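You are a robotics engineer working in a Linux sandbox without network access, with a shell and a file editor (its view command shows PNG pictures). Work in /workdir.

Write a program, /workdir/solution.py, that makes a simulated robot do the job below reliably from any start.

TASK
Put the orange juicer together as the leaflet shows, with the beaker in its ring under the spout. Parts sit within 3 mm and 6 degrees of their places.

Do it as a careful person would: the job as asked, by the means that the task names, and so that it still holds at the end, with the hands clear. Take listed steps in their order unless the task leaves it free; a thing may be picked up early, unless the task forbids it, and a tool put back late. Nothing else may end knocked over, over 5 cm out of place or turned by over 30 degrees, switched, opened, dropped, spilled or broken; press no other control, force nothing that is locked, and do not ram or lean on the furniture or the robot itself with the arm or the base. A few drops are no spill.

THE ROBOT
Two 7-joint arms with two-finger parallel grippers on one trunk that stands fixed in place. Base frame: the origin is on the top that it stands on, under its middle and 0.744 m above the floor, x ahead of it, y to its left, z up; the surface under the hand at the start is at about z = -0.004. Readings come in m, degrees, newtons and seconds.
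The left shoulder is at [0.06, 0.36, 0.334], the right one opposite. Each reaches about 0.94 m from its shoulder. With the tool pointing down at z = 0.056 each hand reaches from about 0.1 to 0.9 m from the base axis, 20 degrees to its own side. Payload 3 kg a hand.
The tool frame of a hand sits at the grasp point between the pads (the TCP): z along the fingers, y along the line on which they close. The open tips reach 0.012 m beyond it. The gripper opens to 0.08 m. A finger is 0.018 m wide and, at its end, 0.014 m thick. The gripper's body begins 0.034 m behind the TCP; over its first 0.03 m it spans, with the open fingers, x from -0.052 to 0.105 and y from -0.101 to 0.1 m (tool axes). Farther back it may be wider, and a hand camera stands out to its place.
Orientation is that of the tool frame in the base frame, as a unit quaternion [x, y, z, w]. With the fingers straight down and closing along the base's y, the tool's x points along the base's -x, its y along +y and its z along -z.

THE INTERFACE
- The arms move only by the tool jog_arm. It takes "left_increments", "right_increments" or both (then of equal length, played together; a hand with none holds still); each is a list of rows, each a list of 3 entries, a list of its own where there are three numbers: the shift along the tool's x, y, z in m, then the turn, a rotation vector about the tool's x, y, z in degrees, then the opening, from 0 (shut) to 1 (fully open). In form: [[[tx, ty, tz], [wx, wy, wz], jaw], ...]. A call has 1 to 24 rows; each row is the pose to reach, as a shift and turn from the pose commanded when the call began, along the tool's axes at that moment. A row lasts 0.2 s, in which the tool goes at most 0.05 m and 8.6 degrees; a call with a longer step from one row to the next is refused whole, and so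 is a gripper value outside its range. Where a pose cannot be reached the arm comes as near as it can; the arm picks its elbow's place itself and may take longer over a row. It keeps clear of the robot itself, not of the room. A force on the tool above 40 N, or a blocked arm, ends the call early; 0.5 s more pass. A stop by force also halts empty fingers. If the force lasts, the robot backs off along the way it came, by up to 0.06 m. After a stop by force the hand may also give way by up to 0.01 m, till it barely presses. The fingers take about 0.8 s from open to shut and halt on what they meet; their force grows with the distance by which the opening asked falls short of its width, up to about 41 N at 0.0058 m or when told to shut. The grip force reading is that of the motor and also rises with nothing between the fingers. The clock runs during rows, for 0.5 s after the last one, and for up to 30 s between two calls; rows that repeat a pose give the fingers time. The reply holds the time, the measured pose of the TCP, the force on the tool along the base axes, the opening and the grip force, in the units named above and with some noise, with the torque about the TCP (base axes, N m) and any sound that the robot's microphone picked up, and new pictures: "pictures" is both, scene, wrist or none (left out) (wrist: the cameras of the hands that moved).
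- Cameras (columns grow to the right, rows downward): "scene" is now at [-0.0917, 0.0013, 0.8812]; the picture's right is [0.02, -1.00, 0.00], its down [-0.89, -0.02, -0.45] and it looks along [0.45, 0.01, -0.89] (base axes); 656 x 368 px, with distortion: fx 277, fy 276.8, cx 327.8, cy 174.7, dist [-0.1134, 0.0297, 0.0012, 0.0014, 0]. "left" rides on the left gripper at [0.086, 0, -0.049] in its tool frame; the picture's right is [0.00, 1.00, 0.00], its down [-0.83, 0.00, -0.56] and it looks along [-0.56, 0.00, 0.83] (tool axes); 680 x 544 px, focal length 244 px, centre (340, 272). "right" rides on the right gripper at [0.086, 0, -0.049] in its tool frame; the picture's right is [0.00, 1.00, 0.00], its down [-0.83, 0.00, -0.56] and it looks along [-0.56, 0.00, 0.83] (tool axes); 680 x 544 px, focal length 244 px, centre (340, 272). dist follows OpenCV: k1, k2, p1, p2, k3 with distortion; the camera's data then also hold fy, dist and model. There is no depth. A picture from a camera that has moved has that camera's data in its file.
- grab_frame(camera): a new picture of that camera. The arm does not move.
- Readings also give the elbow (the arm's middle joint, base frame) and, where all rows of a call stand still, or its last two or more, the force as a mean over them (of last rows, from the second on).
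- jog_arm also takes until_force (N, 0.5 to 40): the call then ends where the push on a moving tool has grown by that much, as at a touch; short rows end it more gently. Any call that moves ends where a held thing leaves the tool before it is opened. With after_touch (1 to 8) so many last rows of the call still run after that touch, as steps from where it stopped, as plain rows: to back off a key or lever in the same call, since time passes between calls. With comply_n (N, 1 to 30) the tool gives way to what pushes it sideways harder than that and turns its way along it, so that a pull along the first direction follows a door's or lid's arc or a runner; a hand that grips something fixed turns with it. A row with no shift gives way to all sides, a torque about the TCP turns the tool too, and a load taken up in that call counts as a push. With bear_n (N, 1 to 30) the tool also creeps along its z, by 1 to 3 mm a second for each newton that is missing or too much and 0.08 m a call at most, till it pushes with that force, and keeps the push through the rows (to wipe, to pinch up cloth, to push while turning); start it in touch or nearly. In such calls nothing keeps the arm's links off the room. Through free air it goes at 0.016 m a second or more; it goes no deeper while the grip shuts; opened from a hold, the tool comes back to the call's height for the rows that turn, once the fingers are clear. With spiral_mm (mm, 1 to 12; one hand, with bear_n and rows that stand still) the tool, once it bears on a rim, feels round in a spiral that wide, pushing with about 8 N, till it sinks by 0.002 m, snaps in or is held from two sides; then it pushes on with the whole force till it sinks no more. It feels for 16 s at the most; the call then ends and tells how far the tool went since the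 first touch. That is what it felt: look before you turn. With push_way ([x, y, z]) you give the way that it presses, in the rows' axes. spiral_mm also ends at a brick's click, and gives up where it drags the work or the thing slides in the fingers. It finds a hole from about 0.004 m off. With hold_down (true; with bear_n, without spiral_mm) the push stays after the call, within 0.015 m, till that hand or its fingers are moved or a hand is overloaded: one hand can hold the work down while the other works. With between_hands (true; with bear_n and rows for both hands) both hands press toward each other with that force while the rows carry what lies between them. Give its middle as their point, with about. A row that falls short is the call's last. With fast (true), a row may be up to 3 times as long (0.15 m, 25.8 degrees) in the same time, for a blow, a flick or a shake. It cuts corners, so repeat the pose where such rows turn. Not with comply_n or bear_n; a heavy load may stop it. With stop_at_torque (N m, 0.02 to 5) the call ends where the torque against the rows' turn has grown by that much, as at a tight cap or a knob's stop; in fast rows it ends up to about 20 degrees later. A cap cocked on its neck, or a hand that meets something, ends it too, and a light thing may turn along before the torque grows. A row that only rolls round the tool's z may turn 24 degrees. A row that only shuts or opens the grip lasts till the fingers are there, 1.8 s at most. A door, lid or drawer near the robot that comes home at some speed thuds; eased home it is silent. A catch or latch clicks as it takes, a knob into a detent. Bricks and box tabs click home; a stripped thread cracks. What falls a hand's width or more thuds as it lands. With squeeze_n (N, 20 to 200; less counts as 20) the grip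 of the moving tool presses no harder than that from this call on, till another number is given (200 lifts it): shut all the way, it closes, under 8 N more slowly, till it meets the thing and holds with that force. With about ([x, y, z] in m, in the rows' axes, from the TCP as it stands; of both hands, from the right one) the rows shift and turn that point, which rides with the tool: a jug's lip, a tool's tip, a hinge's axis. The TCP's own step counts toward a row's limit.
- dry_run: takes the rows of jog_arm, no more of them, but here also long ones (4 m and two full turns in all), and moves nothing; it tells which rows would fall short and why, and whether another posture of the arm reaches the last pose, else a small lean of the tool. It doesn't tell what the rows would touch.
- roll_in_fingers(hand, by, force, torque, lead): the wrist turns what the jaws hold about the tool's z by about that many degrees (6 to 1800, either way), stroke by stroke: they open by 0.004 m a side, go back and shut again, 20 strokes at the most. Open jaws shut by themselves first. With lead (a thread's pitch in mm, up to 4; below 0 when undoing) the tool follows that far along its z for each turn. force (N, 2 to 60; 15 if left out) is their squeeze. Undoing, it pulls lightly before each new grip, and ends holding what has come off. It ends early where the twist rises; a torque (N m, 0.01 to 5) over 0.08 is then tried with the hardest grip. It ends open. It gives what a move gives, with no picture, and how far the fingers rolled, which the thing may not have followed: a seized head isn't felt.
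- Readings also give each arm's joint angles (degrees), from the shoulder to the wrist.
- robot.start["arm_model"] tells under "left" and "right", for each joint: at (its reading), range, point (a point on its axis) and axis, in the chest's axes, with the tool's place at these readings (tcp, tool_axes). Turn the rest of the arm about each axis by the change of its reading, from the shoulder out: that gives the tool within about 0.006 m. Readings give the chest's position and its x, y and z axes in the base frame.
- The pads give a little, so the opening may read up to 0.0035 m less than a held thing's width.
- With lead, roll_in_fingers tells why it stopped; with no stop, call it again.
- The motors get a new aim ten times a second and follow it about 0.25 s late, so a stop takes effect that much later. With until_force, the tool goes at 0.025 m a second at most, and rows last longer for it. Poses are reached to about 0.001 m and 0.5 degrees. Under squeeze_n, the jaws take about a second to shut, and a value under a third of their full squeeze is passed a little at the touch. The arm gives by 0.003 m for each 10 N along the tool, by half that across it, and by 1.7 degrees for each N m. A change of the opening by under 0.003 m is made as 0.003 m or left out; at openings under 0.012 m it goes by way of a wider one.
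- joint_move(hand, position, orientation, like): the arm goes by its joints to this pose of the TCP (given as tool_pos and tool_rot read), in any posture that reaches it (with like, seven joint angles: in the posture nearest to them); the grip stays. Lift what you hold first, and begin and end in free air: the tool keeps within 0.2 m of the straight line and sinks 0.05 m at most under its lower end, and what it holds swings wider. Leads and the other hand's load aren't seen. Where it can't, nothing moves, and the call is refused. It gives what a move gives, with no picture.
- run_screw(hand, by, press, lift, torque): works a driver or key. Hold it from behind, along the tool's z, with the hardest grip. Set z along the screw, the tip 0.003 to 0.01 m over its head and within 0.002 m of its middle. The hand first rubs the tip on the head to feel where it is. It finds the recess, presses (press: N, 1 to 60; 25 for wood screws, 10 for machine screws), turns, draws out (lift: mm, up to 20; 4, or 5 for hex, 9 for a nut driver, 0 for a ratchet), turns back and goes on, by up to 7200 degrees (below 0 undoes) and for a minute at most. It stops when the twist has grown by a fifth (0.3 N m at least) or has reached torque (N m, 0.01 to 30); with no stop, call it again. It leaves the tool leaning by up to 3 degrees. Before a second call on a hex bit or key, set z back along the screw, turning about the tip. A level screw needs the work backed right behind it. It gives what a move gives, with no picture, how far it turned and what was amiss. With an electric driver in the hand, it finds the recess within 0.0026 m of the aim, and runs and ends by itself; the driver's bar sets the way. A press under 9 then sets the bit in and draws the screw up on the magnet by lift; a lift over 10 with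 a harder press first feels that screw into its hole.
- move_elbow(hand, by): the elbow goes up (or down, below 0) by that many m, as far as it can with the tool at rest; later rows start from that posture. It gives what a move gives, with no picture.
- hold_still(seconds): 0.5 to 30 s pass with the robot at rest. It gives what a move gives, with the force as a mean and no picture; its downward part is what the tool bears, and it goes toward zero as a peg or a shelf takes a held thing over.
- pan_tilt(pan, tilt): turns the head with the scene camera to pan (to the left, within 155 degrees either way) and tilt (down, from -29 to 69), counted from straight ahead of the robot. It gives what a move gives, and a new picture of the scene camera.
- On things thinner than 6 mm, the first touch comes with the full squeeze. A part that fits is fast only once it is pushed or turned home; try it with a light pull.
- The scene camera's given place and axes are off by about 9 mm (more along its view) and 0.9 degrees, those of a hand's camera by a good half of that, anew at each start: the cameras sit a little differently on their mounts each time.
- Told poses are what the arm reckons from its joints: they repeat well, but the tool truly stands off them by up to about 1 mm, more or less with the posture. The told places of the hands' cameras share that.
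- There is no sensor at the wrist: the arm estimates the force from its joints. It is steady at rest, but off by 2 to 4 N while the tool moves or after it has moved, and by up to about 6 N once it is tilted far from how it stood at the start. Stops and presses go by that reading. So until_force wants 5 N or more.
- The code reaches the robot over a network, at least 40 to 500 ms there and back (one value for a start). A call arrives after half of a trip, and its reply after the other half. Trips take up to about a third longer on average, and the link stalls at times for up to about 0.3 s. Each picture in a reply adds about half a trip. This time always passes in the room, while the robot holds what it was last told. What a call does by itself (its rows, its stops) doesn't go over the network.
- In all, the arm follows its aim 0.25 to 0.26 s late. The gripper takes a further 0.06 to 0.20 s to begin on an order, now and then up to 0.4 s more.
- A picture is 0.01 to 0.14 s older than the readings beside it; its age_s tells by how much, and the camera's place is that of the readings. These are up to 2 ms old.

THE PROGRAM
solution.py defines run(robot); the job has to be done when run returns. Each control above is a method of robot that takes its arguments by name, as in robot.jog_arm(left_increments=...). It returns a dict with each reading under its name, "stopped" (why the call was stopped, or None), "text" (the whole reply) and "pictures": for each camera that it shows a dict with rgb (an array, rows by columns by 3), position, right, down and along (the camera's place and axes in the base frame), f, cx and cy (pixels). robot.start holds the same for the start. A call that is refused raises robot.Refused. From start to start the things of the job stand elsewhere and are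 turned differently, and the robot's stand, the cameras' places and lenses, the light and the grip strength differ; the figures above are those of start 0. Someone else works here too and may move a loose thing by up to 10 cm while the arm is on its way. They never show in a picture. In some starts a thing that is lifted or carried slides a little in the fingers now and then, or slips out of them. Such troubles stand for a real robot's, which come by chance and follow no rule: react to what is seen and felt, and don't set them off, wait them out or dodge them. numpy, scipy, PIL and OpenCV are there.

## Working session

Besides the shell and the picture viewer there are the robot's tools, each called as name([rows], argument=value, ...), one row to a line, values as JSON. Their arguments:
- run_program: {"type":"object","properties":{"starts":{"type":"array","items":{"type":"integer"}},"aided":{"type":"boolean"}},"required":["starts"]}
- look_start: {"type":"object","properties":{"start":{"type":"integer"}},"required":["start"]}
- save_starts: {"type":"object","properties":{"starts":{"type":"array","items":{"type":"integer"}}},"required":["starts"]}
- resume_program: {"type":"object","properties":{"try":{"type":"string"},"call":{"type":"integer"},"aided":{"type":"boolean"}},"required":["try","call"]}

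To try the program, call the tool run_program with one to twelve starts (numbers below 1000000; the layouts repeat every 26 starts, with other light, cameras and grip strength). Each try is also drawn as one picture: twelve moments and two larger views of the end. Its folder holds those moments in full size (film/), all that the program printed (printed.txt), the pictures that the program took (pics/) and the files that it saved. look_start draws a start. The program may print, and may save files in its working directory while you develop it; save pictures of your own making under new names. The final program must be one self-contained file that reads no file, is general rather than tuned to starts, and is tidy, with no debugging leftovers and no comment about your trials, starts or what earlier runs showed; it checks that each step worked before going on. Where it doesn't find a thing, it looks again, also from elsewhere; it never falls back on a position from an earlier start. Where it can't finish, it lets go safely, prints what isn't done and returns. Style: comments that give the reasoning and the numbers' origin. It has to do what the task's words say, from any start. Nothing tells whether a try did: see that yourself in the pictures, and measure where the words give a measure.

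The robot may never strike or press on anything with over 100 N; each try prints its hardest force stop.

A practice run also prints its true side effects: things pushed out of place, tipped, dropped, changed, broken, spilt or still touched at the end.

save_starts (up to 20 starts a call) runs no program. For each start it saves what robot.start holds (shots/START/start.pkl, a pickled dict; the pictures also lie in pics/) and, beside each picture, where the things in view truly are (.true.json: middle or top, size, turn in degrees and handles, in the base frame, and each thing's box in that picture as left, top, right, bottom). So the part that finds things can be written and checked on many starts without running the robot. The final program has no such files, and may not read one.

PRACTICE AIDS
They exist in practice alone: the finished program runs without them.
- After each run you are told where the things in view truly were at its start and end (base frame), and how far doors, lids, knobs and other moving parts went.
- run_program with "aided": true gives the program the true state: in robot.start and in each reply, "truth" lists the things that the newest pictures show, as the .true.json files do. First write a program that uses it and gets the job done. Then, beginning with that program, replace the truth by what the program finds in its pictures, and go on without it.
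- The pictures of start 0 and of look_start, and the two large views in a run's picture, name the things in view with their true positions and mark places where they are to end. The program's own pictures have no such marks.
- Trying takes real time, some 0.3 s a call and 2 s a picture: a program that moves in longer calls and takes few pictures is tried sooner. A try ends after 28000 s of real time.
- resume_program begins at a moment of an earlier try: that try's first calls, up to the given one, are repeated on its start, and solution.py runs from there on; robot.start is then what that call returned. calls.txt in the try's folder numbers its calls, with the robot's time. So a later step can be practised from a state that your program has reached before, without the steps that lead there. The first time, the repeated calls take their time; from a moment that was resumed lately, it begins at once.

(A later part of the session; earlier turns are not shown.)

run_program(starts=[222,223,225,226,227,228,229,230,231,232,233,234])

```text
start 222: the program ran to its end; ended at 631 s after 342 calls; force stops 0; side effects: none; picture: runs/037_start222/film.png
truly, at the start (base frame, m): juicer base middle [0.383, 0.221, 0.05], turned 175.0 degrees; juice beaker middle [0.299, -0.02, 0.03], turned 120.0 degrees; drive spindle middle [0.256, 0.176, 0.032], turned -99.0 degrees; juicer bowl middle [0.319, 0.493, 0.015], turned -12.0 degrees; pulp strainer middle [0.247, -0.301, 0.0], turned -84.0 degrees; lemon cone middle [0.154, 0.221, 0.014], turned -17.0 degrees; orange cone middle [0.443, -0.097, 0.019], turned -179.0 degrees; dust cover middle [0.509, -0.265, 0.036], turned -119.0 degrees; leaflet middle [0.612, 0.298, 0.125], turned -93.0 degrees
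truly, at the end (base frame, m): juicer base middle [0.383, 0.221, 0.05], turned 175.0 degrees; juice beaker middle [0.39, 0.291, 0.04], turned 176.0 degrees; drive spindle middle [0.38, 0.182, 0.127], turned -127.0 degrees; juicer bowl middle [0.381, 0.198, 0.115], turned 174.0 degrees; pulp strainer middle [0.38, 0.182, 0.122], turned -38.0 degrees; lemon cone middle [0.38, 0.182, 0.152], turned 172.0 degrees; orange cone middle [0.38, 0.182, 0.16], turned -154.0 degrees; dust cover middle [0.379, 0.184, 0.174], turned -70.0 degrees
The beaker is in its place.
Trying again: the spindle slipped out of the fingers.
The spindle is in its place.
The bowl is in its place.
The strainer is in its place.
The lemon cone is in its place.
The orange cone is in its place.
The cover is in its place.
The juicer is put together.

start 223: the program ran to its end; ended at 789 s after 553 calls; force stops 0; side effects: none; picture: runs/037_start223/film.png
truly, at the start (base frame, m): juicer base middle [0.338, 0.073, 0.049], turned 93.0 degrees; juice beaker middle [0.101, -0.073, 0.028], turned 50.0 degrees; drive spindle middle [0.152, 0.106, 0.031], turned -89.0 degrees; juicer bowl middle [0.331, 0.406, 0.013], turned 39.0 degrees; pulp strainer middle [0.142, -0.224, -0.001], turned 96.0 degrees; lemon cone middle [0.421, 0.212, 0.012], turned 144.0 degrees; orange cone middle [0.213, -0.097, 0.018], turned -129.0 degrees; dust cover middle [0.456, -0.224, 0.035], turned 23.0 degrees; leaflet middle [0.615, 0.305, 0.123], turned -96.0 degrees
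truly, at the end (base frame, m): juicer base middle [0.338, 0.073, 0.049], turned 93.0 degrees; juice beaker middle [0.407, 0.078, 0.038], turned 94.0 degrees; juicer bowl middle [0.313, 0.072, 0.113], turned 93.0 degrees; pulp strainer middle [0.298, 0.071, 0.121], turned -170.0 degrees; orange cone middle [0.298, 0.071, 0.159], turned 131.0 degrees; dust cover middle [0.298, 0.072, 0.173], turned 175.0 degrees
Trying again: the left hand can't get to the beaker.
Trying again: the left hand can't get to the beaker.
The beaker is in its place.
The spindle is in its place.
The bowl is in its place.
Trying again: the strainer has swung round in the fingers.
The strainer is in its place.
The lemon cone is in its place.
The orange cone is in its place.
The cover is in its place.
The juicer is put together.

start 225: the program ran to its end; ended at 517 s after 300 calls; force stops 0; side effects: none; picture: runs/037_start225/film.png
truly, at the start (base frame, m): juicer base middle [0.39, -0.01, 0.053], turned -92.0 degrees; juice beaker middle [0.163, 0.045, 0.033], turned -131.0 degrees; drive spindle middle [0.2, 0.17, 0.035], turned -86.0 degrees; juicer bowl middle [0.412, 0.293, 0.018], turned -2.0 degrees; pulp strainer middle [0.19, -0.19, 0.003], turned -43.0 degrees; lemon cone middle [0.18, 0.254, 0.017], turned -15.0 degrees; orange cone middle [0.417, 0.141, 0.022], turned 145.0 degrees; dust cover middle [0.49, -0.204, 0.039], turned 83.0 degrees; leaflet middle [0.613, 0.29, 0.128], turned -92.0 degrees
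truly, at the end (base frame, m): juicer base middle [0.39, -0.01, 0.053], turned -92.0 degrees; juice beaker middle [0.321, -0.007, 0.043], turned 13.0 degrees; juicer bowl middle [0.415, -0.01, 0.118], turned -92.0 degrees; pulp strainer middle [0.431, -0.011, 0.125], turned 21.0 degrees; orange cone middle [0.43, -0.011, 0.163], turned -173.0 degrees; dust cover middle [0.43, -0.01, 0.177], turned 43.0 degrees
The beaker is in its place.
The spindle is in its place.
The bowl is in its place.
The strainer is in its place.
The lemon cone is in its place.
The orange cone is in its place.
The cover is in its place.
The juicer is put together.

start 226: the program ran to its end; ended at 1175 s after 640 calls; force stops 0; side effects: none; picture: runs/037_start226/film.png
truly, at the start (base frame, m): juicer base middle [0.267, 0.121, 0.053], turned 82.0 degrees; juice beaker middle [0.443, -0.043, 0.033], turned -143.0 degrees; drive spindle middle [0.249, 0.277, 0.035], turned -105.0 degrees; juicer bowl middle [0.38, 0.521, 0.018], turned 116.0 degrees; pulp strainer middle [0.189, -0.141, 0.003], turned 11.0 degrees; lemon cone middle [0.464, 0.168, 0.017], turned -174.0 degrees; orange cone middle [0.529, 0.081, 0.022], turned -96.0 degrees; dust cover middle [0.498, -0.252, 0.039], turned 62.0 degrees; leaflet middle [0.638, 0.416, 0.128], turned -91.0 degrees; spindle holder middle [0.249, 0.277, 0.007], turned -105.0 degrees
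truly, at the end (base frame, m): juicer base middle [0.267, 0.121, 0.053], turned 82.0 degrees; juice beaker middle [0.335, 0.112, 0.043], turned -66.0 degrees; juicer bowl middle [0.243, 0.125, 0.118], turned 82.0 degrees; pulp strainer middle [0.227, 0.126, 0.125], turned -126.0 degrees; lemon cone middle [0.227, 0.127, 0.155], turned -158.0 degrees; orange cone middle [0.227, 0.127, 0.163], turned 18.0 degrees; dust cover middle [0.228, 0.127, 0.177], turned 67.0 degrees
Trying again: the beaker slipped out of the fingers.
Trying again: the beaker slipped out of the fingers.
The beaker is in its place.
The spindle is in its place.
Trying again: the bowl slipped out of the fingers.
The bowl is in its place.
The strainer is in its place.
The lemon cone is in its place.
Trying again: the orange cone slipped out of the fingers.
The orange cone is in its place.
Trying again: the cover slipped out of the fingers.
Trying again: the cover slipped out of the fingers.
The cover is in its place.
The juicer is put together.

start 227: the program ran to its end; ended at 1041 s after 572 calls; force stops 0; side effects: none; picture: runs/037_start227/film.png
truly, at the start (base frame, m): juicer base middle [0.368, 0.148, 0.057], turned 81.0 degrees; juice beaker middle [0.343, 0.006, 0.037], turned -167.0 degrees; drive spindle middle [0.35, 0.27, 0.039], turned -97.0 degrees; juicer bowl middle [0.303, 0.443, 0.022], turned 73.0 degrees; pulp strainer middle [0.053, -0.148, 0.007], turned -88.0 degrees; lemon cone middle [0.185, 0.031, 0.021], turned 69.0 degrees; orange cone middle [0.201, 0.282, 0.026], turned -128.0 degrees; dust cover middle [0.364, -0.205, 0.043], turned -139.0 degrees; leaflet middle [0.573, 0.454, 0.132], turned -106.0 degrees; spindle holder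 middle [0.35, 0.27, 0.011], turned -97.0 degrees
truly, at the end (base frame, m): juicer base middle [0.368, 0.148, 0.057], turned 81.0 degrees; juice beaker middle [0.437, 0.137, 0.047], turned -5.0 degrees; juicer bowl middle [0.344, 0.15, 0.122], turned 81.0 degrees; pulp strainer middle [0.329, 0.153, 0.129], turned -163.0 degrees; orange cone middle [0.328, 0.153, 0.167], turned 98.0 degrees; dust cover middle [0.329, 0.153, 0.181], turned 23.0 degrees
Trying again: the beaker slipped out of the fingers.
The beaker is in its place.
Trying again: the spindle slipped out of the fingers.
The spindle is in its place.
The bowl is in its place.
The strainer is in its place.
The lemon cone is in its place.
Trying again: the orange cone slipped out of the fingers.
The orange cone is in its place.
The cover is in its place.
The juicer is put together.

start 228: the program ran to its end; ended at 612 s after 334 calls; force stops 0; side effects: none; picture: runs/037_start228/film.png
truly, at the start (base frame, m): juicer base middle [0.307, 0.092, 0.051], turned 88.0 degrees; juice beaker middle [0.392, 0.287, 0.03], turned 111.0 degrees; drive spindle middle [0.263, 0.218, 0.033], turned -94.0 degrees; juicer bowl middle [0.356, 0.439, 0.015], turned 75.0 degrees; pulp strainer middle [0.148, -0.187, 0.001], turned -42.0 degrees; lemon cone middle [0.172, 0.234, 0.014], turned 17.0 degrees; orange cone middle [0.251, -0.045, 0.02], turned -82.0 degrees; dust cover middle [0.416, -0.271, 0.037], turned -70.0 degrees; leaflet middle [0.59, 0.38, 0.125], turned -94.0 degrees
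truly, at the end (base frame, m): juicer base middle [0.307, 0.092, 0.051], turned 88.0 degrees; juice beaker middle [0.376, 0.09, 0.04], turned 93.0 degrees; drive spindle middle [0.267, 0.093, 0.128], turned -153.0 degrees; juicer bowl middle [0.283, 0.092, 0.115], turned 88.0 degrees; pulp strainer middle [0.268, 0.093, 0.123], turned 168.0 degrees; orange cone middle [0.267, 0.093, 0.161], turned -28.0 degrees; dust cover middle [0.269, 0.093, 0.175], turned -53.0 degrees
The beaker is in its place.
Trying again: the spindle slipped out of the fingers.
The spindle is in its place.
The bowl is in its place.
The strainer is in its place.
The lemon cone is in its place.
The orange cone is in its place.
The cover is in its place.
The juicer is put together.

start 229: the program ran to its end; ended at 612 s after 315 calls; force stops 0; side effects: none; picture: runs/037_start229/film.png
truly, at the start (base frame, m): juicer base middle [0.227, 0.063, 0.058], turned 84.0 degrees; juice beaker middle [0.244, -0.123, 0.037], turned -15.0 degrees; drive spindle middle [0.263, 0.241, 0.04], turned -91.0 degrees; juicer bowl middle [0.272, 0.395, 0.022], turned -164.0 degrees; pulp strainer middle [0.092, -0.186, 0.008], turned 129.0 degrees; lemon cone middle [0.346, 0.207, 0.021], turned 109.0 degrees; orange cone middle [0.468, 0.027, 0.027], turned -48.0 degrees; dust cover middle [0.409, -0.276, 0.044], turned 23.0 degrees; leaflet middle [0.528, 0.303, 0.133], turned -98.0 degrees; spindle holder middle [0.263, 0.241, 0.012], turned -91.0 degrees
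truly, at the end (base frame, m): juicer base middle [0.227, 0.063, 0.058], turned 84.0 degrees; juice beaker middle [0.296, 0.056, 0.047], turned -124.0 degrees; drive spindle middle [0.188, 0.067, 0.135], turned -38.0 degrees; juicer bowl middle [0.202, 0.065, 0.122], turned 84.0 degrees; pulp strainer middle [0.188, 0.067, 0.13], turned -5.0 degrees; lemon cone middle [0.188, 0.067, 0.159], turned -98.0 degrees; orange cone middle [0.188, 0.068, 0.168], turned -48.0 degrees; dust cover middle [0.188, 0.067, 0.182], turned -150.0 degrees; cooling block middle [0.061, -0.73, 0.01], turned -96.0 degrees; drip grid middle [0.049, -0.855, 0.01], turned -96.0 degrees
The beaker is in its place.
The spindle is in its place.
The bowl is in its place.
The strainer is in its place.
The lemon cone is in its place.
The orange cone is in its place.
The cover is in its place.
The juicer is put together.

start 230: the program ran to its end; ended at 459 s after 302 calls; force stops 0; side effects: none; picture: runs/037_start230/film.png
truly, at the start (base frame, m): juicer base middle [0.309, 0.003, 0.057], turned -92.0 degrees; juice beaker middle [0.083, 0.073, 0.036], turned -4.0 degrees; drive spindle middle [0.215, 0.16, 0.039], turned -113.0 degrees; juicer bowl middle [0.24, 0.41, 0.021], turned 9.0 degrees; pulp strainer middle [0.26, -0.313, 0.007], turned 5.0 degrees; lemon cone middle [0.371, 0.18, 0.02], turned -54.0 degrees; orange cone middle [0.19, -0.171, 0.026], turned -49.0 degrees; dust cover middle [0.573, -0.276, 0.043], turned -132.0 degrees; leaflet middle [0.58, 0.305, 0.131], turned -86.0 degrees
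truly, at the end (base frame, m): juicer base middle [0.309, 0.003, 0.057], turned -92.0 degrees; juice beaker middle [0.24, 0.006, 0.046], turned 159.0 degrees; juicer bowl middle [0.334, 0.002, 0.121], turned -92.0 degrees; pulp strainer middle [0.349, 0.0, 0.129], turned 30.0 degrees; orange cone middle [0.35, 0.001, 0.167], turned -21.0 degrees; dust cover middle [0.35, 0.003, 0.181], turned -142.0 degrees
The beaker is in its place.
The spindle is in its place.
The bowl is in its place.
The strainer is in its place.
The lemon cone is in its place.
The orange cone is in its place.
The cover is in its place.
The juicer is put together.

start 231: the program ran to its end; ended at 480 s after 306 calls; force stops 0; side effects: none; picture: runs/037_start231/film.png
truly, at the start (base frame, m): juicer base middle [0.482, -0.134, 0.053], turned -3.0 degrees; juice beaker middle [0.353, -0.253, 0.032], turned -100.0 degrees; drive spindle middle [0.283, 0.147, 0.035], turned -91.0 degrees; juicer bowl middle [0.287, -0.088, 0.017], turned 58.0 degrees; pulp strainer middle [0.269, -0.393, 0.003], turned 131.0 degrees; lemon cone middle [0.072, 0.175, 0.016], turned -46.0 degrees; orange cone middle [0.369, 0.063, 0.022], turned 4.0 degrees; dust cover middle [0.507, -0.341, 0.039], turned 6.0 degrees; leaflet middle [0.564, 0.273, 0.127], turned -103.0 degrees
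truly, at the end (base frame, m): juicer base middle [0.482, -0.134, 0.053], turned -3.0 degrees; juice beaker middle [0.479, -0.203, 0.042], turned 65.0 degrees; drive spindle middle [0.484, -0.094, 0.13], turned -126.0 degrees; juicer bowl middle [0.483, -0.109, 0.117], turned -3.0 degrees; pulp strainer middle [0.484, -0.093, 0.125], turned -68.0 degrees; orange cone middle [0.484, -0.093, 0.163], turned -53.0 degrees; dust cover middle [0.484, -0.094, 0.177], turned -3.0 degrees
The beaker is in its place.
The spindle is in its place.
The bowl is in its place.
The strainer is in its place.
The lemon cone is in its place.
The orange cone is in its place.
The cover is in its place.
The juicer is put together.

start 232: the program ran to its end; ended at 665 s after 345 calls; force stops 0; side effects: none; picture: runs/037_start232/film.png
truly, at the start (base frame, m): juicer base middle [0.339, -0.016, 0.053], turned -91.0 degrees; juice beaker middle [0.463, -0.17, 0.032], turned 78.0 degrees; drive spindle middle [0.239, 0.133, 0.035], turned -86.0 degrees; juicer bowl middle [0.368, 0.366, 0.017], turned -164.0 degrees; pulp strainer middle [0.235, -0.205, 0.003], turned -175.0 degrees; lemon cone middle [0.137, 0.251, 0.016], turned -12.0 degrees; orange cone middle [0.404, 0.122, 0.022], turned -177.0 degrees; dust cover middle [0.501, -0.327, 0.039], turned 55.0 degrees; leaflet middle [0.601, 0.206, 0.127], turned -92.0 degrees
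truly, at the end (base frame, m): juicer base middle [0.339, -0.016, 0.053], turned -91.0 degrees; juice beaker middle [0.27, -0.014, 0.042], turned -84.0 degrees; juicer bowl middle [0.364, -0.017, 0.117], turned -92.0 degrees; pulp strainer middle [0.38, -0.017, 0.125], turned -156.0 degrees; orange cone middle [0.381, -0.017, 0.163], turned -121.0 degrees; dust cover middle [0.379, -0.017, 0.177], turned 57.0 degrees
The beaker is in its place.
Trying again: the spindle slipped out of the fingers.
The spindle is in its place.
The bowl is in its place.
The strainer is in its place.
The lemon cone is in its place.
The orange cone is in its place.
The cover is in its place.
The juicer is put together.

start 233: the program ran to its end; ended at 532 s after 329 calls; force stops 0; side effects: none; picture: runs/037_start233/film.png
truly, at the start (base frame, m): juicer base middle [0.21, 0.095, 0.05], turned 91.0 degrees; juice beaker middle [0.339, -0.147, 0.029], turned 57.0 degrees; drive spindle middle [0.343, 0.258, 0.032], turned -101.0 degrees; juicer bowl middle [0.309, 0.438, 0.014], turned -63.0 degrees; pulp strainer middle [0.304, -0.297, 0.0], turned 18.0 degrees; lemon cone middle [0.152, 0.254, 0.013], turned -53.0 degrees; orange cone middle [0.461, -0.088, 0.019], turned -149.0 degrees; dust cover middle [0.491, -0.328, 0.036], turned -176.0 degrees; leaflet middle [0.627, 0.369, 0.125], turned -95.0 degrees; spindle holder middle [0.343, 0.258, 0.004], turned -101.0 degrees
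truly, at the end (base frame, m): juicer base middle [0.296, 0.045, 0.05], turned 91.0 degrees; juice beaker middle [0.365, 0.045, 0.039], turned -47.0 degrees; drive spindle middle [0.256, 0.044, 0.127], turned 31.0 degrees; juicer bowl middle [0.271, 0.044, 0.114], turned 91.0 degrees; pulp strainer middle [0.257, 0.045, 0.122], turned 66.0 degrees; lemon cone middle [0.256, 0.044, 0.151], turned 28.0 degrees; orange cone middle [0.256, 0.045, 0.16], turned -152.0 degrees; dust cover middle [0.256, 0.045, 0.174], turned -129.0 degrees
The beaker is in its place.
The spindle is in its place.
The bowl is in its place.
The strainer is in its place.
The lemon cone is in its place.
The orange cone is in its place.
The cover is in its place.
The juicer is put together.

start 234: the program ran to its end; ended at 442 s after 304 calls; force stops 0; side effects: none; picture: runs/037_start234/film.png
truly, at the start (base frame, m): juicer base middle [0.372, 0.024, 0.054], turned 88.0 degrees; juice beaker middle [0.39, -0.131, 0.034], turned 159.0 degrees; drive spindle middle [0.316, 0.195, 0.036], turned -61.0 degrees; juicer bowl middle [0.376, 0.386, 0.019], turned -148.0 degrees; pulp strainer middle [0.195, -0.236, 0.004], turned -36.0 degrees; lemon cone middle [0.207, 0.285, 0.018], turned 84.0 degrees; orange cone middle [0.167, 0.168, 0.023], turned -88.0 degrees; dust cover middle [0.472, -0.28, 0.04], turned -16.0 degrees; leaflet middle [0.613, 0.338, 0.129], turned -88.0 degrees; spindle holder middle [0.316, 0.195, 0.008], turned -61.0 degrees
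truly, at the end (base frame, m): juicer base middle [0.372, 0.024, 0.054], turned 88.0 degrees; juice beaker middle [0.442, 0.021, 0.044], turned 175.0 degrees; drive spindle middle [0.332, 0.025, 0.131], turned -151.0 degrees; juicer bowl middle [0.347, 0.025, 0.119], turned 87.0 degrees; pulp strainer middle [0.332, 0.025, 0.126], turned -35.0 degrees; lemon cone middle [0.332, 0.026, 0.156], turned 149.0 degrees; orange cone middle [0.331, 0.026, 0.164], turned -135.0 degrees; dust cover middle [0.332, 0.026, 0.178], turned 22.0 degrees
The beaker is in its place.
The spindle is in its place.
The bowl is in its place.
The strainer is in its place.
The lemon cone is in its place.
The orange cone is in its place.
The cover is in its place.
The juicer is put together.
```

View /workdir/runs/037_start233/film.png

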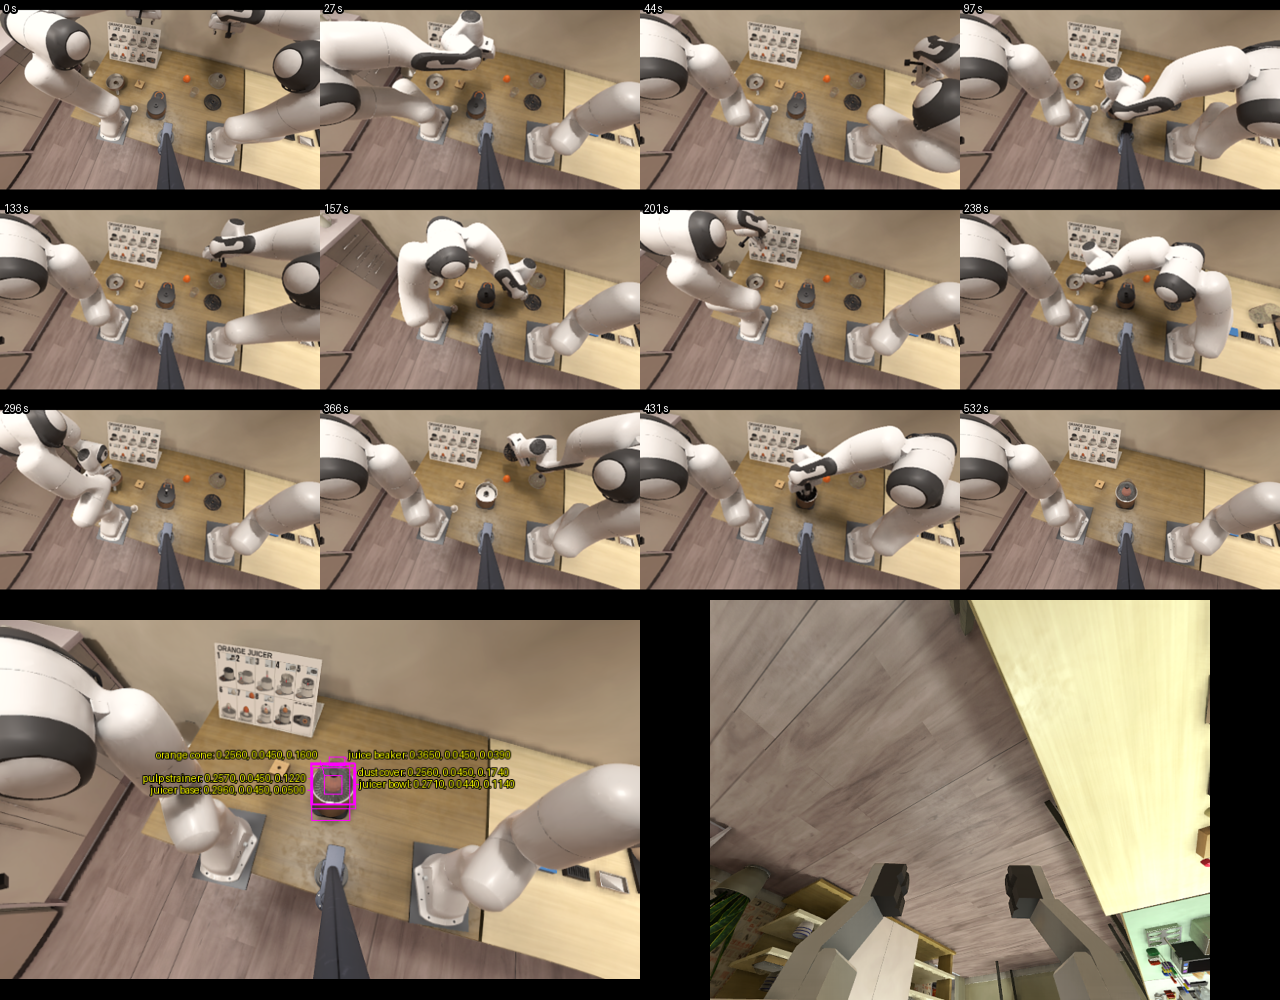

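View /workdir/runs/037_start226/film.png

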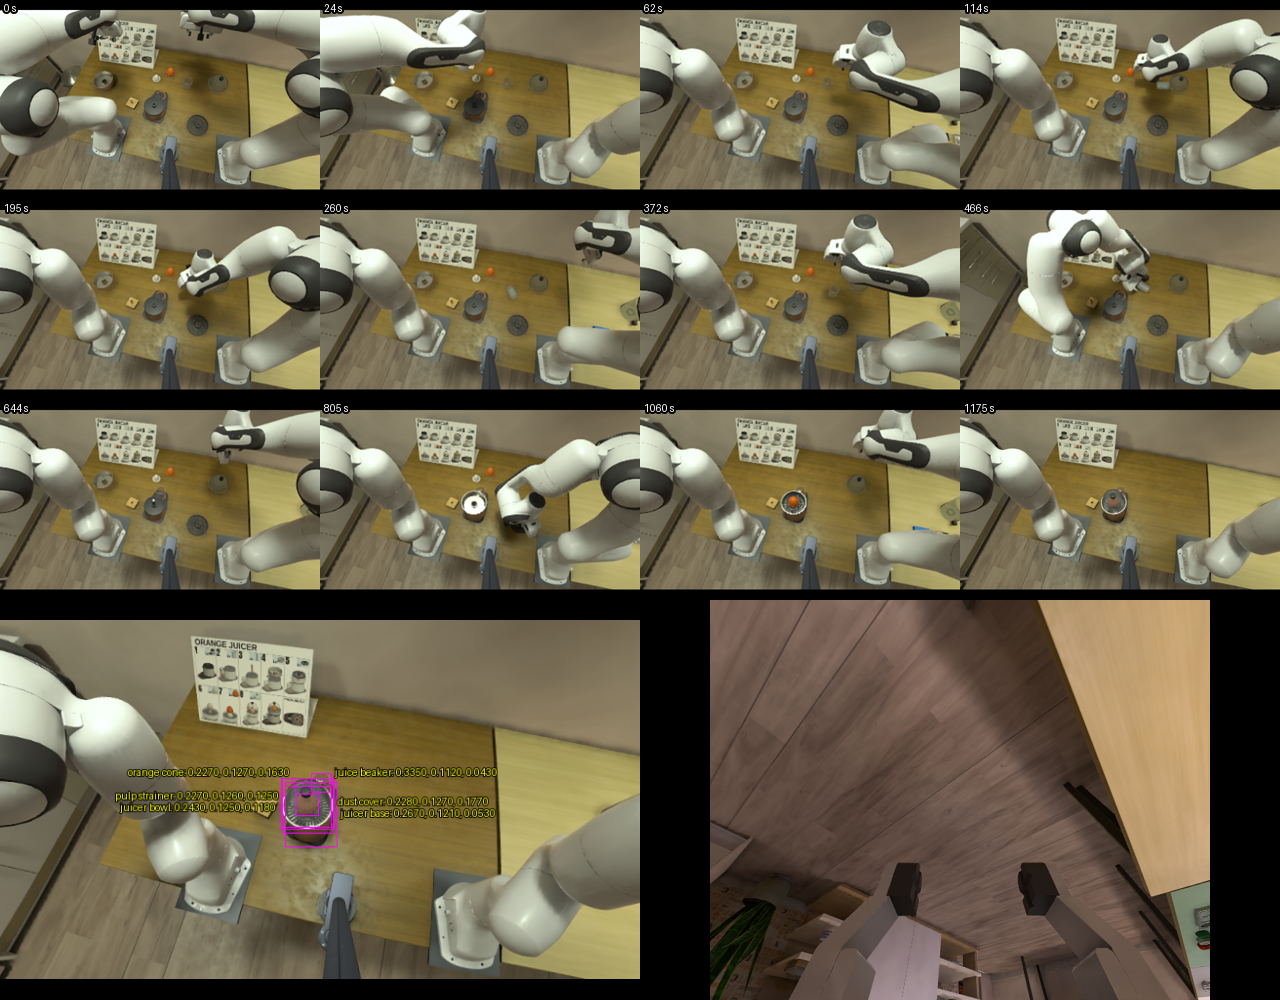

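run_program(starts=[235,236,237,238,239,240,241,242,243,244,245,246])

```text
start 235: the program ran to its end; ended at 453 s after 305 calls; force stops 0; side effects: none; picture: runs/038_start235/film.png
truly, at the start (base frame, m): juicer base middle [0.534, 0.061, 0.051], turned 92.0 degrees; juice beaker middle [0.295, 0.071, 0.03], turned -64.0 degrees; drive spindle middle [0.304, 0.188, 0.033], turned -56.0 degrees; juicer bowl middle [0.278, 0.435, 0.015], turned -137.0 degrees; pulp strainer middle [0.119, -0.165, 0.001], turned -168.0 degrees; lemon cone middle [0.441, 0.188, 0.014], turned -11.0 degrees; orange cone middle [0.321, -0.158, 0.02], turned -26.0 degrees; dust cover middle [0.546, -0.199, 0.037], turned -172.0 degrees; leaflet middle [0.578, 0.475, 0.126], turned -92.0 degrees; spindle holder middle [0.304, 0.188, 0.005], turned -56.0 degrees
truly, at the end (base frame, m): juicer base middle [0.534, 0.061, 0.051], turned 92.0 degrees; juice beaker middle [0.604, 0.064, 0.04], turned -88.0 degrees; juicer bowl middle [0.51, 0.061, 0.115], turned 93.0 degrees; pulp strainer middle [0.495, 0.06, 0.123], turned 114.0 degrees; orange cone middle [0.495, 0.06, 0.161], turned -1.0 degrees; dust cover middle [0.496, 0.061, 0.175], turned -20.0 degrees
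The beaker is in its place.
The spindle is in its place.
The bowl is in its place.
The strainer is in its place.
The lemon cone is in its place.
The orange cone is in its place.
The cover is in its place.
The juicer is put together.

start 236: the program ran to its end; ended at 601 s after 399 calls; force stops 0; side effects: none; picture: runs/038_start236/film.png
truly, at the start (base frame, m): juicer base middle [0.328, 0.091, 0.049], turned -84.0 degrees; juice beaker middle [0.138, 0.058, 0.028], turned 127.0 degrees; drive spindle middle [0.282, 0.223, 0.031], turned -101.0 degrees; juicer bowl middle [0.265, 0.419, 0.013], turned 119.0 degrees; pulp strainer middle [0.208, -0.184, -0.001], turned -90.0 degrees; lemon cone middle [0.412, 0.238, 0.012], turned -6.0 degrees; orange cone middle [0.265, -0.056, 0.018], turned -44.0 degrees; dust cover middle [0.502, -0.131, 0.035], turned -120.0 degrees; leaflet middle [0.598, 0.38, 0.124], turned -87.0 degrees; spindle holder middle [0.282, 0.223, 0.003], turned -101.0 degrees
truly, at the end (base frame, m): juicer base middle [0.328, 0.091, 0.049], turned -84.0 degrees; juice beaker middle [0.259, 0.084, 0.038], turned -111.0 degrees; juicer bowl middle [0.353, 0.094, 0.113], turned -84.0 degrees; pulp strainer middle [0.369, 0.095, 0.121], turned -52.0 degrees; orange cone middle [0.369, 0.096, 0.159], turned -59.0 degrees; dust cover middle [0.369, 0.096, 0.173], turned 75.0 degrees
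The beaker is in its place.
The spindle is in its place.
Trying again: the bowl is not plainly seen where it was.
Trying again: the bowl slipped out of the fingers.
The bowl is in its place.
The strainer is in its place.
The lemon cone is in its place.
The orange cone is in its place.
Trying again: the cover slipped out of the fingers.
The cover is in its place.
The juicer is put together.

start 237: the program ran to its end; ended at 527 s after 343 calls; force stops 0; side effects: none; picture: runs/038_start237/film.png
truly, at the start (base frame, m): juicer base middle [0.346, 0.163, 0.056], turned -109.0 degrees; juice beaker middle [0.52, -0.123, 0.036], turned -132.0 degrees; drive spindle middle [0.156, 0.244, 0.038], turned -67.0 degrees; juicer bowl middle [0.326, 0.527, 0.021], turned -18.0 degrees; pulp strainer middle [0.184, -0.228, 0.006], turned -109.0 degrees; lemon cone middle [0.289, 0.318, 0.02], turned -82.0 degrees; orange cone middle [0.538, 0.024, 0.025], turned 29.0 degrees; dust cover middle [0.376, -0.074, 0.042], turned -176.0 degrees; leaflet middle [0.602, 0.411, 0.131], turned -90.0 degrees; spindle holder middle [0.156, 0.244, 0.01], turned -67.0 degrees
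truly, at the end (base frame, m): juicer base middle [0.346, 0.163, 0.056], turned -109.0 degrees; juice beaker middle [0.281, 0.187, 0.046], turned 47.0 degrees; juicer bowl middle [0.37, 0.155, 0.121], turned -110.0 degrees; pulp strainer middle [0.384, 0.149, 0.128], turned -56.0 degrees; orange cone middle [0.386, 0.15, 0.166], turned -21.0 degrees; dust cover middle [0.385, 0.15, 0.18], turned -146.0 degrees
The beaker is in its place.
The spindle is in its place.
The bowl is in its place.
The strainer is in its place.
Trying again: the lemon cone slipped out of the fingers.
The lemon cone is in its place.
The orange cone is in its place.
The cover is in its place.
The juicer is put together.

start 238: the program ran to its end; ended at 448 s after 306 calls; force stops 0; side effects: none; picture: runs/038_start238/film.png
truly, at the start (base frame, m): juicer base middle [0.399, 0.016, 0.056], turned 13.0 degrees; juice beaker middle [0.19, -0.175, 0.036], turned 64.0 degrees; drive spindle middle [0.176, 0.112, 0.038], turned -109.0 degrees; juicer bowl middle [0.344, 0.317, 0.021], turned -129.0 degrees; pulp strainer middle [0.284, -0.349, 0.006], turned -90.0 degrees; lemon cone middle [0.089, 0.208, 0.02], turned -39.0 degrees; orange cone middle [0.561, -0.053, 0.025], turned -12.0 degrees; dust cover middle [0.541, -0.348, 0.042], turned -92.0 degrees; leaflet middle [0.571, 0.286, 0.131], turned -85.0 degrees
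truly, at the end (base frame, m): juicer base middle [0.399, 0.016, 0.056], turned 13.0 degrees; juice beaker middle [0.416, -0.052, 0.046], turned -108.0 degrees; drive spindle middle [0.39, 0.055, 0.133], turned -107.0 degrees; juicer bowl middle [0.394, 0.04, 0.121], turned 13.0 degrees; pulp strainer middle [0.391, 0.055, 0.128], turned 174.0 degrees; lemon cone middle [0.39, 0.055, 0.158], turned -49.0 degrees; orange cone middle [0.391, 0.056, 0.166], turned 23.0 degrees; dust cover middle [0.391, 0.055, 0.18], turned -33.0 degrees
The beaker is in its place.
The spindle is in its place.
The bowl is in its place.
The strainer is in its place.
The lemon cone is in its place.
The orange cone is in its place.
The cover is in its place.
The juicer is put together.

start 239: the program ran to its end; ended at 572 s after 326 calls; force stops 0; side effects: none; picture: runs/038_start239/film.png
truly, at the start (base frame, m): juicer base middle [0.426, 0.055, 0.052], turned 175.0 degrees; juice beaker middle [0.231, -0.002, 0.032], turned 100.0 degrees; drive spindle middle [0.301, 0.106, 0.034], turned -60.0 degrees; juicer bowl middle [0.361, 0.36, 0.017], turned -124.0 degrees; pulp strainer middle [0.223, -0.135, 0.002], turned 167.0 degrees; lemon cone middle [0.192, 0.177, 0.016], turned 30.0 degrees; orange cone middle [0.211, -0.283, 0.021], turned 53.0 degrees; dust cover middle [0.531, -0.192, 0.038], turned -12.0 degrees; leaflet middle [0.623, 0.284, 0.127], turned -92.0 degrees; spindle holder middle [0.301, 0.106, 0.006], turned -60.0 degrees
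truly, at the end (base frame, m): juicer base middle [0.426, 0.055, 0.052], turned 175.0 degrees; juice beaker middle [0.433, 0.123, 0.042], turned 78.0 degrees; juicer bowl middle [0.425, 0.03, 0.117], turned 175.0 degrees; pulp strainer middle [0.423, 0.015, 0.124], turned -134.0 degrees; orange cone middle [0.424, 0.015, 0.162], turned 86.0 degrees; dust cover middle [0.424, 0.015, 0.176], turned -91.0 degrees
The beaker is in its place.
The spindle is in its place.
The bowl is in its place.
The strainer is in its place.
The lemon cone is in its place.
The orange cone is in its place.
The cover is in its place.
The juicer is put together.

start 240: the program ran to its end; ended at 486 s after 315 calls; force stops 0; side effects: none; picture: runs/038_start240/film.png
truly, at the start (base frame, m): juicer base middle [0.33, 0.075, 0.056], turned 55.0 degrees; juice beaker middle [0.535, 0.071, 0.035], turned 76.0 degrees; drive spindle middle [0.348, 0.298, 0.038], turned -105.0 degrees; juicer bowl middle [0.27, 0.454, 0.02], turned -107.0 degrees; pulp strainer middle [0.173, -0.178, 0.006], turned -42.0 degrees; lemon cone middle [0.217, 0.287, 0.019], turned 66.0 degrees; orange cone middle [0.405, -0.127, 0.025], turned 106.0 degrees; dust cover middle [0.549, -0.264, 0.042], turned 123.0 degrees; leaflet middle [0.566, 0.416, 0.13], turned -85.0 degrees; spindle holder middle [0.348, 0.298, 0.01], turned -105.0 degrees
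truly, at the end (base frame, m): juicer base middle [0.33, 0.075, 0.056], turned 55.0 degrees; juice beaker middle [0.386, 0.035, 0.045], turned -96.0 degrees; drive spindle middle [0.297, 0.099, 0.133], turned -3.0 degrees; juicer bowl middle [0.31, 0.089, 0.12], turned 54.0 degrees; pulp strainer middle [0.298, 0.098, 0.128], turned 3.0 degrees; lemon cone middle [0.297, 0.099, 0.157], turned 59.0 degrees; orange cone middle [0.297, 0.099, 0.166], turned 149.0 degrees; dust cover middle [0.298, 0.099, 0.18], turned 176.0 degrees
The beaker is in its place.
The spindle is in its place.
The bowl is in its place.
The strainer is in its place.
The lemon cone is in its place.
The orange cone is in its place.
The cover is in its place.
The juicer is put together.

start 241: the program ran to its end; ended at 493 s after 308 calls; force stops 0; side effects: none; picture: runs/038_start241/film.png
truly, at the start (base frame, m): juicer base middle [0.339, 0.055, 0.049], turned -124.0 degrees; juice beaker middle [0.424, 0.234, 0.029], turned 167.0 degrees; drive spindle middle [0.16, 0.192, 0.031], turned -106.0 degrees; juicer bowl middle [0.234, 0.473, 0.014], turned -115.0 degrees; pulp strainer middle [0.297, -0.3, -0.001], turned 36.0 degrees; lemon cone middle [0.124, 0.081, 0.013], turned 82.0 degrees; orange cone middle [0.162, -0.015, 0.018], turned 73.0 degrees; dust cover middle [0.575, -0.166, 0.035], turned -180.0 degrees; leaflet middle [0.58, 0.35, 0.124], turned -89.0 degrees
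truly, at the end (base frame, m): juicer base middle [0.339, 0.055, 0.049], turned -124.0 degrees; juice beaker middle [0.282, 0.094, 0.039], turned -80.0 degrees; juicer bowl middle [0.36, 0.042, 0.114], turned -124.0 degrees; pulp strainer middle [0.373, 0.033, 0.121], turned 60.0 degrees; orange cone middle [0.373, 0.033, 0.159], turned 170.0 degrees; dust cover middle [0.372, 0.034, 0.173], turned 149.0 degrees
The beaker is in its place.
The spindle is in its place.
The bowl is in its place.
The strainer is in its place.
The lemon cone is in its place.
The orange cone is in its place.
The cover is in its place.
The juicer is put together.

start 242: the program ran to its end; ended at 537 s after 339 calls; force stops 0; side effects: none; picture: runs/038_start242/film.png
truly, at the start (base frame, m): juicer base middle [0.543, 0.014, 0.05], turned 89.0 degrees; juice beaker middle [0.188, -0.04, 0.03], turned -32.0 degrees; drive spindle middle [0.254, 0.089, 0.032], turned -122.0 degrees; juicer bowl middle [0.309, 0.391, 0.015], turned 118.0 degrees; pulp strainer middle [0.057, -0.191, 0.0], turned 175.0 degrees; lemon cone middle [0.258, 0.189, 0.014], turned -178.0 degrees; orange cone middle [0.405, -0.288, 0.019], turned -5.0 degrees; dust cover middle [0.389, -0.161, 0.036], turned -89.0 degrees; leaflet middle [0.616, 0.308, 0.125], turned -96.0 degrees
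truly, at the end (base frame, m): juicer base middle [0.444, 0.013, 0.05], turned 89.0 degrees; juice beaker middle [0.513, 0.011, 0.04], turned -130.0 degrees; drive spindle middle [0.404, 0.014, 0.127], turned 86.0 degrees; juicer bowl middle [0.419, 0.013, 0.115], turned 88.0 degrees; pulp strainer middle [0.404, 0.014, 0.122], turned 77.0 degrees; lemon cone middle [0.404, 0.014, 0.152], turned -94.0 degrees; orange cone middle [0.403, 0.015, 0.16], turned 32.0 degrees; dust cover middle [0.404, 0.013, 0.174], turned -57.0 degrees
The beaker is in its place.
The spindle is in its place.
The bowl is in its place.
The strainer is in its place.
The lemon cone is in its place.
The orange cone is in its place.
The cover is in its place.
The juicer is put together.

start 243: the program ran to its end; ended at 530 s after 294 calls; force stops 0; side effects: none; picture: runs/038_start243/film.png
truly, at the start (base frame, m): juicer base middle [0.203, 0.174, 0.05], turned -91.0 degrees; juice beaker middle [0.438, 0.105, 0.03], turned -18.0 degrees; drive spindle middle [0.222, 0.337, 0.032], turned -95.0 degrees; juicer bowl middle [0.341, 0.395, 0.015], turned 3.0 degrees; pulp strainer middle [0.152, -0.2, 0.0], turned 4.0 degrees; orange cone middle [0.473, 0.013, 0.019], turned 50.0 degrees; dust cover middle [0.418, -0.236, 0.036], turned -87.0 degrees; leaflet middle [0.563, 0.448, 0.125], turned -87.0 degrees; spindle holder middle [0.222, 0.337, 0.004], turned -95.0 degrees
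truly, at the end (base frame, m): juicer base middle [0.203, 0.174, 0.05], turned -91.0 degrees; juice beaker middle [0.134, 0.175, 0.04], turned 138.0 degrees; juicer bowl middle [0.228, 0.174, 0.115], turned -91.0 degrees; pulp strainer middle [0.243, 0.174, 0.122], turned 163.0 degrees; lemon cone middle [0.243, 0.174, 0.152], turned -92.0 degrees; orange cone middle [0.243, 0.175, 0.16], turned 21.0 degrees; dust cover middle [0.243, 0.174, 0.174], turned -43.0 degrees
The beaker is in its place.
The spindle is in its place.
The bowl is in its place.
The strainer is in its place.
The lemon cone is in its place.
The orange cone is in its place.
The cover is in its place.
The juicer is put together.

start 244: the program ran to its end; ended at 609 s after 382 calls; force stops 0; side effects: none; picture: runs/038_start244/film.png
truly, at the start (base frame, m): juicer base middle [0.353, 0.009, 0.058], turned -78.0 degrees; juice beaker middle [0.167, -0.134, 0.037], turned 173.0 degrees; drive spindle middle [0.167, 0.097, 0.04], turned -70.0 degrees; juicer bowl middle [0.288, 0.318, 0.022], turned -63.0 degrees; pulp strainer middle [0.264, -0.362, 0.008], turned 113.0 degrees; lemon cone middle [0.023, 0.169, 0.021], turned 24.0 degrees; orange cone middle [0.489, -0.129, 0.027], turned -3.0 degrees; dust cover middle [0.505, -0.33, 0.044], turned -26.0 degrees; leaflet middle [0.571, 0.223, 0.132], turned -83.0 degrees
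truly, at the end (base frame, m): juicer base middle [0.353, 0.009, 0.058], turned -78.0 degrees; juice beaker middle [0.285, -0.005, 0.047], turned -104.0 degrees; drive spindle middle [0.392, 0.017, 0.135], turned -142.0 degrees; juicer bowl middle [0.377, 0.014, 0.122], turned -78.0 degrees; pulp strainer middle [0.392, 0.017, 0.13], turned 169.0 degrees; orange cone middle [0.393, 0.018, 0.168], turned -126.0 degrees; dust cover middle [0.392, 0.017, 0.182], turned 15.0 degrees
The beaker is in its place.
The spindle is in its place.
The bowl is in its place.
The strainer is in its place.
The lemon cone stays 0.023 m over its seat.
The lemon cone is in its place.
Trying again: the orange cone slipped out of the fingers.
The orange cone is in its place.
The cover is in its place.
The juicer is put together.

start 245: the program ran to its end; ended at 641 s after 431 calls; force stops 0; side effects: none; picture: runs/038_start245/film.png
truly, at the start (base frame, m): juicer base middle [0.303, -0.089, 0.051], turned -89.0 degrees; juice beaker middle [0.398, -0.251, 0.03], turned 24.0 degrees; drive spindle middle [0.215, 0.048, 0.033], turned -76.0 degrees; juicer bowl middle [0.276, 0.308, 0.015], turned -109.0 degrees; pulp strainer middle [0.259, -0.395, 0.001], turned -171.0 degrees; lemon cone middle [0.316, 0.055, 0.014], turned -23.0 degrees; orange cone middle [0.566, 0.013, 0.02], turned -60.0 degrees; dust cover middle [0.608, -0.259, 0.037], turned -128.0 degrees; leaflet middle [0.591, 0.288, 0.125], turned -88.0 degrees
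truly, at the end (base frame, m): juicer base middle [0.303, -0.089, 0.051], turned -89.0 degrees; juice beaker middle [0.234, -0.09, 0.04], turned 57.0 degrees; juicer bowl middle [0.328, -0.089, 0.115], turned -89.0 degrees; pulp strainer middle [0.344, -0.089, 0.123], turned -25.0 degrees; orange cone middle [0.344, -0.089, 0.161], turned -105.0 degrees; dust cover middle [0.344, -0.088, 0.175], turned -128.0 degrees
The beaker is in its place.
The spindle is in its place.
The bowl is in its place.
The strainer is in its place.
The lemon cone is in its place.
The orange cone is in its place.
The cover is in its place.
The juicer is put together.

start 246: the program ran to its end; ended at 453 s after 161 calls; force stops 0; side effects: none; picture: runs/038_start246/film.png
truly, at the start (base frame, m): juicer base middle [0.378, -0.018, 0.057], turned 169.0 degrees; juice beaker middle [0.546, -0.1, 0.037], turned 5.0 degrees; drive spindle middle [0.169, 0.016, 0.039], turned -75.0 degrees; juicer bowl middle [0.37, 0.251, 0.022], turned -65.0 degrees; pulp strainer middle [0.253, -0.449, 0.007], turned -3.0 degrees; lemon cone middle [0.132, 0.204, 0.021], turned 174.0 degrees; orange cone middle [0.397, -0.205, 0.026], turned 161.0 degrees; dust cover middle [0.56, -0.396, 0.043], turned -21.0 degrees; leaflet middle [0.599, 0.172, 0.132], turned -94.0 degrees
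truly, at the end (base frame, m): juicer base middle [0.378, -0.018, 0.057], turned 169.0 degrees; juice beaker middle [0.481, -0.071, 0.026], turned 45.0 degrees; drive spindle middle [0.169, 0.016, 0.039], turned -75.0 degrees; juicer bowl middle [0.37, 0.251, 0.022], turned -65.0 degrees; pulp strainer middle [0.253, -0.449, 0.007], turned -3.0 degrees; lemon cone middle [0.132, 0.204, 0.021], turned 174.0 degrees; orange cone middle [0.397, -0.205, 0.026], turned 161.0 degrees; dust cover middle [0.56, -0.396, 0.043], turned -21.0 degrees
Trying again: the beaker slipped out of the fingers.
Trying again: no hand reaches both the part and its seat.
Trying again: no hand reaches both the part and its seat.
Trying again: no hand reaches both the part and its seat.
Trying again: no hand reaches both the part and its seat.
Trying again: no hand reaches both the part and its seat.
Trying again: no hand reaches both the part and its seat.
Trying again: no hand reaches both the part and its seat.
Not done, since the beaker could not be fitted. Still to be fitted: beaker, spindle, bowl, strainer, lemon cone, orange cone, cover.
```

```bash
cd /workdir; ls runs/037_start233; cat dev/chk.py
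```

```text
calls.txt
film
film.png
pics
printed.txt
solution.py
# end state of aided tries from the last truths
from rl import *
for d in sorted(glob.glob('/workdir/runs/'+sys.argv[1]+'*')):
    L=pickle.load(open(d+'/log.pkl','rb')); T={}
    for c,a,r in L:
        if c=='grab_frame':
            T.update({NAMES[t['name']]:t for t in r.get('truth',[]) if t['name'] in NAMES})
    if 'base' not in T: continue
    b=tframe(T['base']); out=[]
    for n,p in PARTS.items():
        if n not in T: out.append(n[:3]+' ?'); continue
        m=inverse(b@p.seat)@tframe(T[n]); e=np.linalg.norm(m[:3,3])*1000
        out.append(f"{n[:3]} {e:.1f}"+(f" y{yaw_of(m):.0f}" if n=='bowl' else '')+(f" t{T[n]['tilt']}" if T[n]['tilt'] else '')+('!!' if e>2.6 else ''))
    print(d.split('/')[-1],', '.join(out))
```

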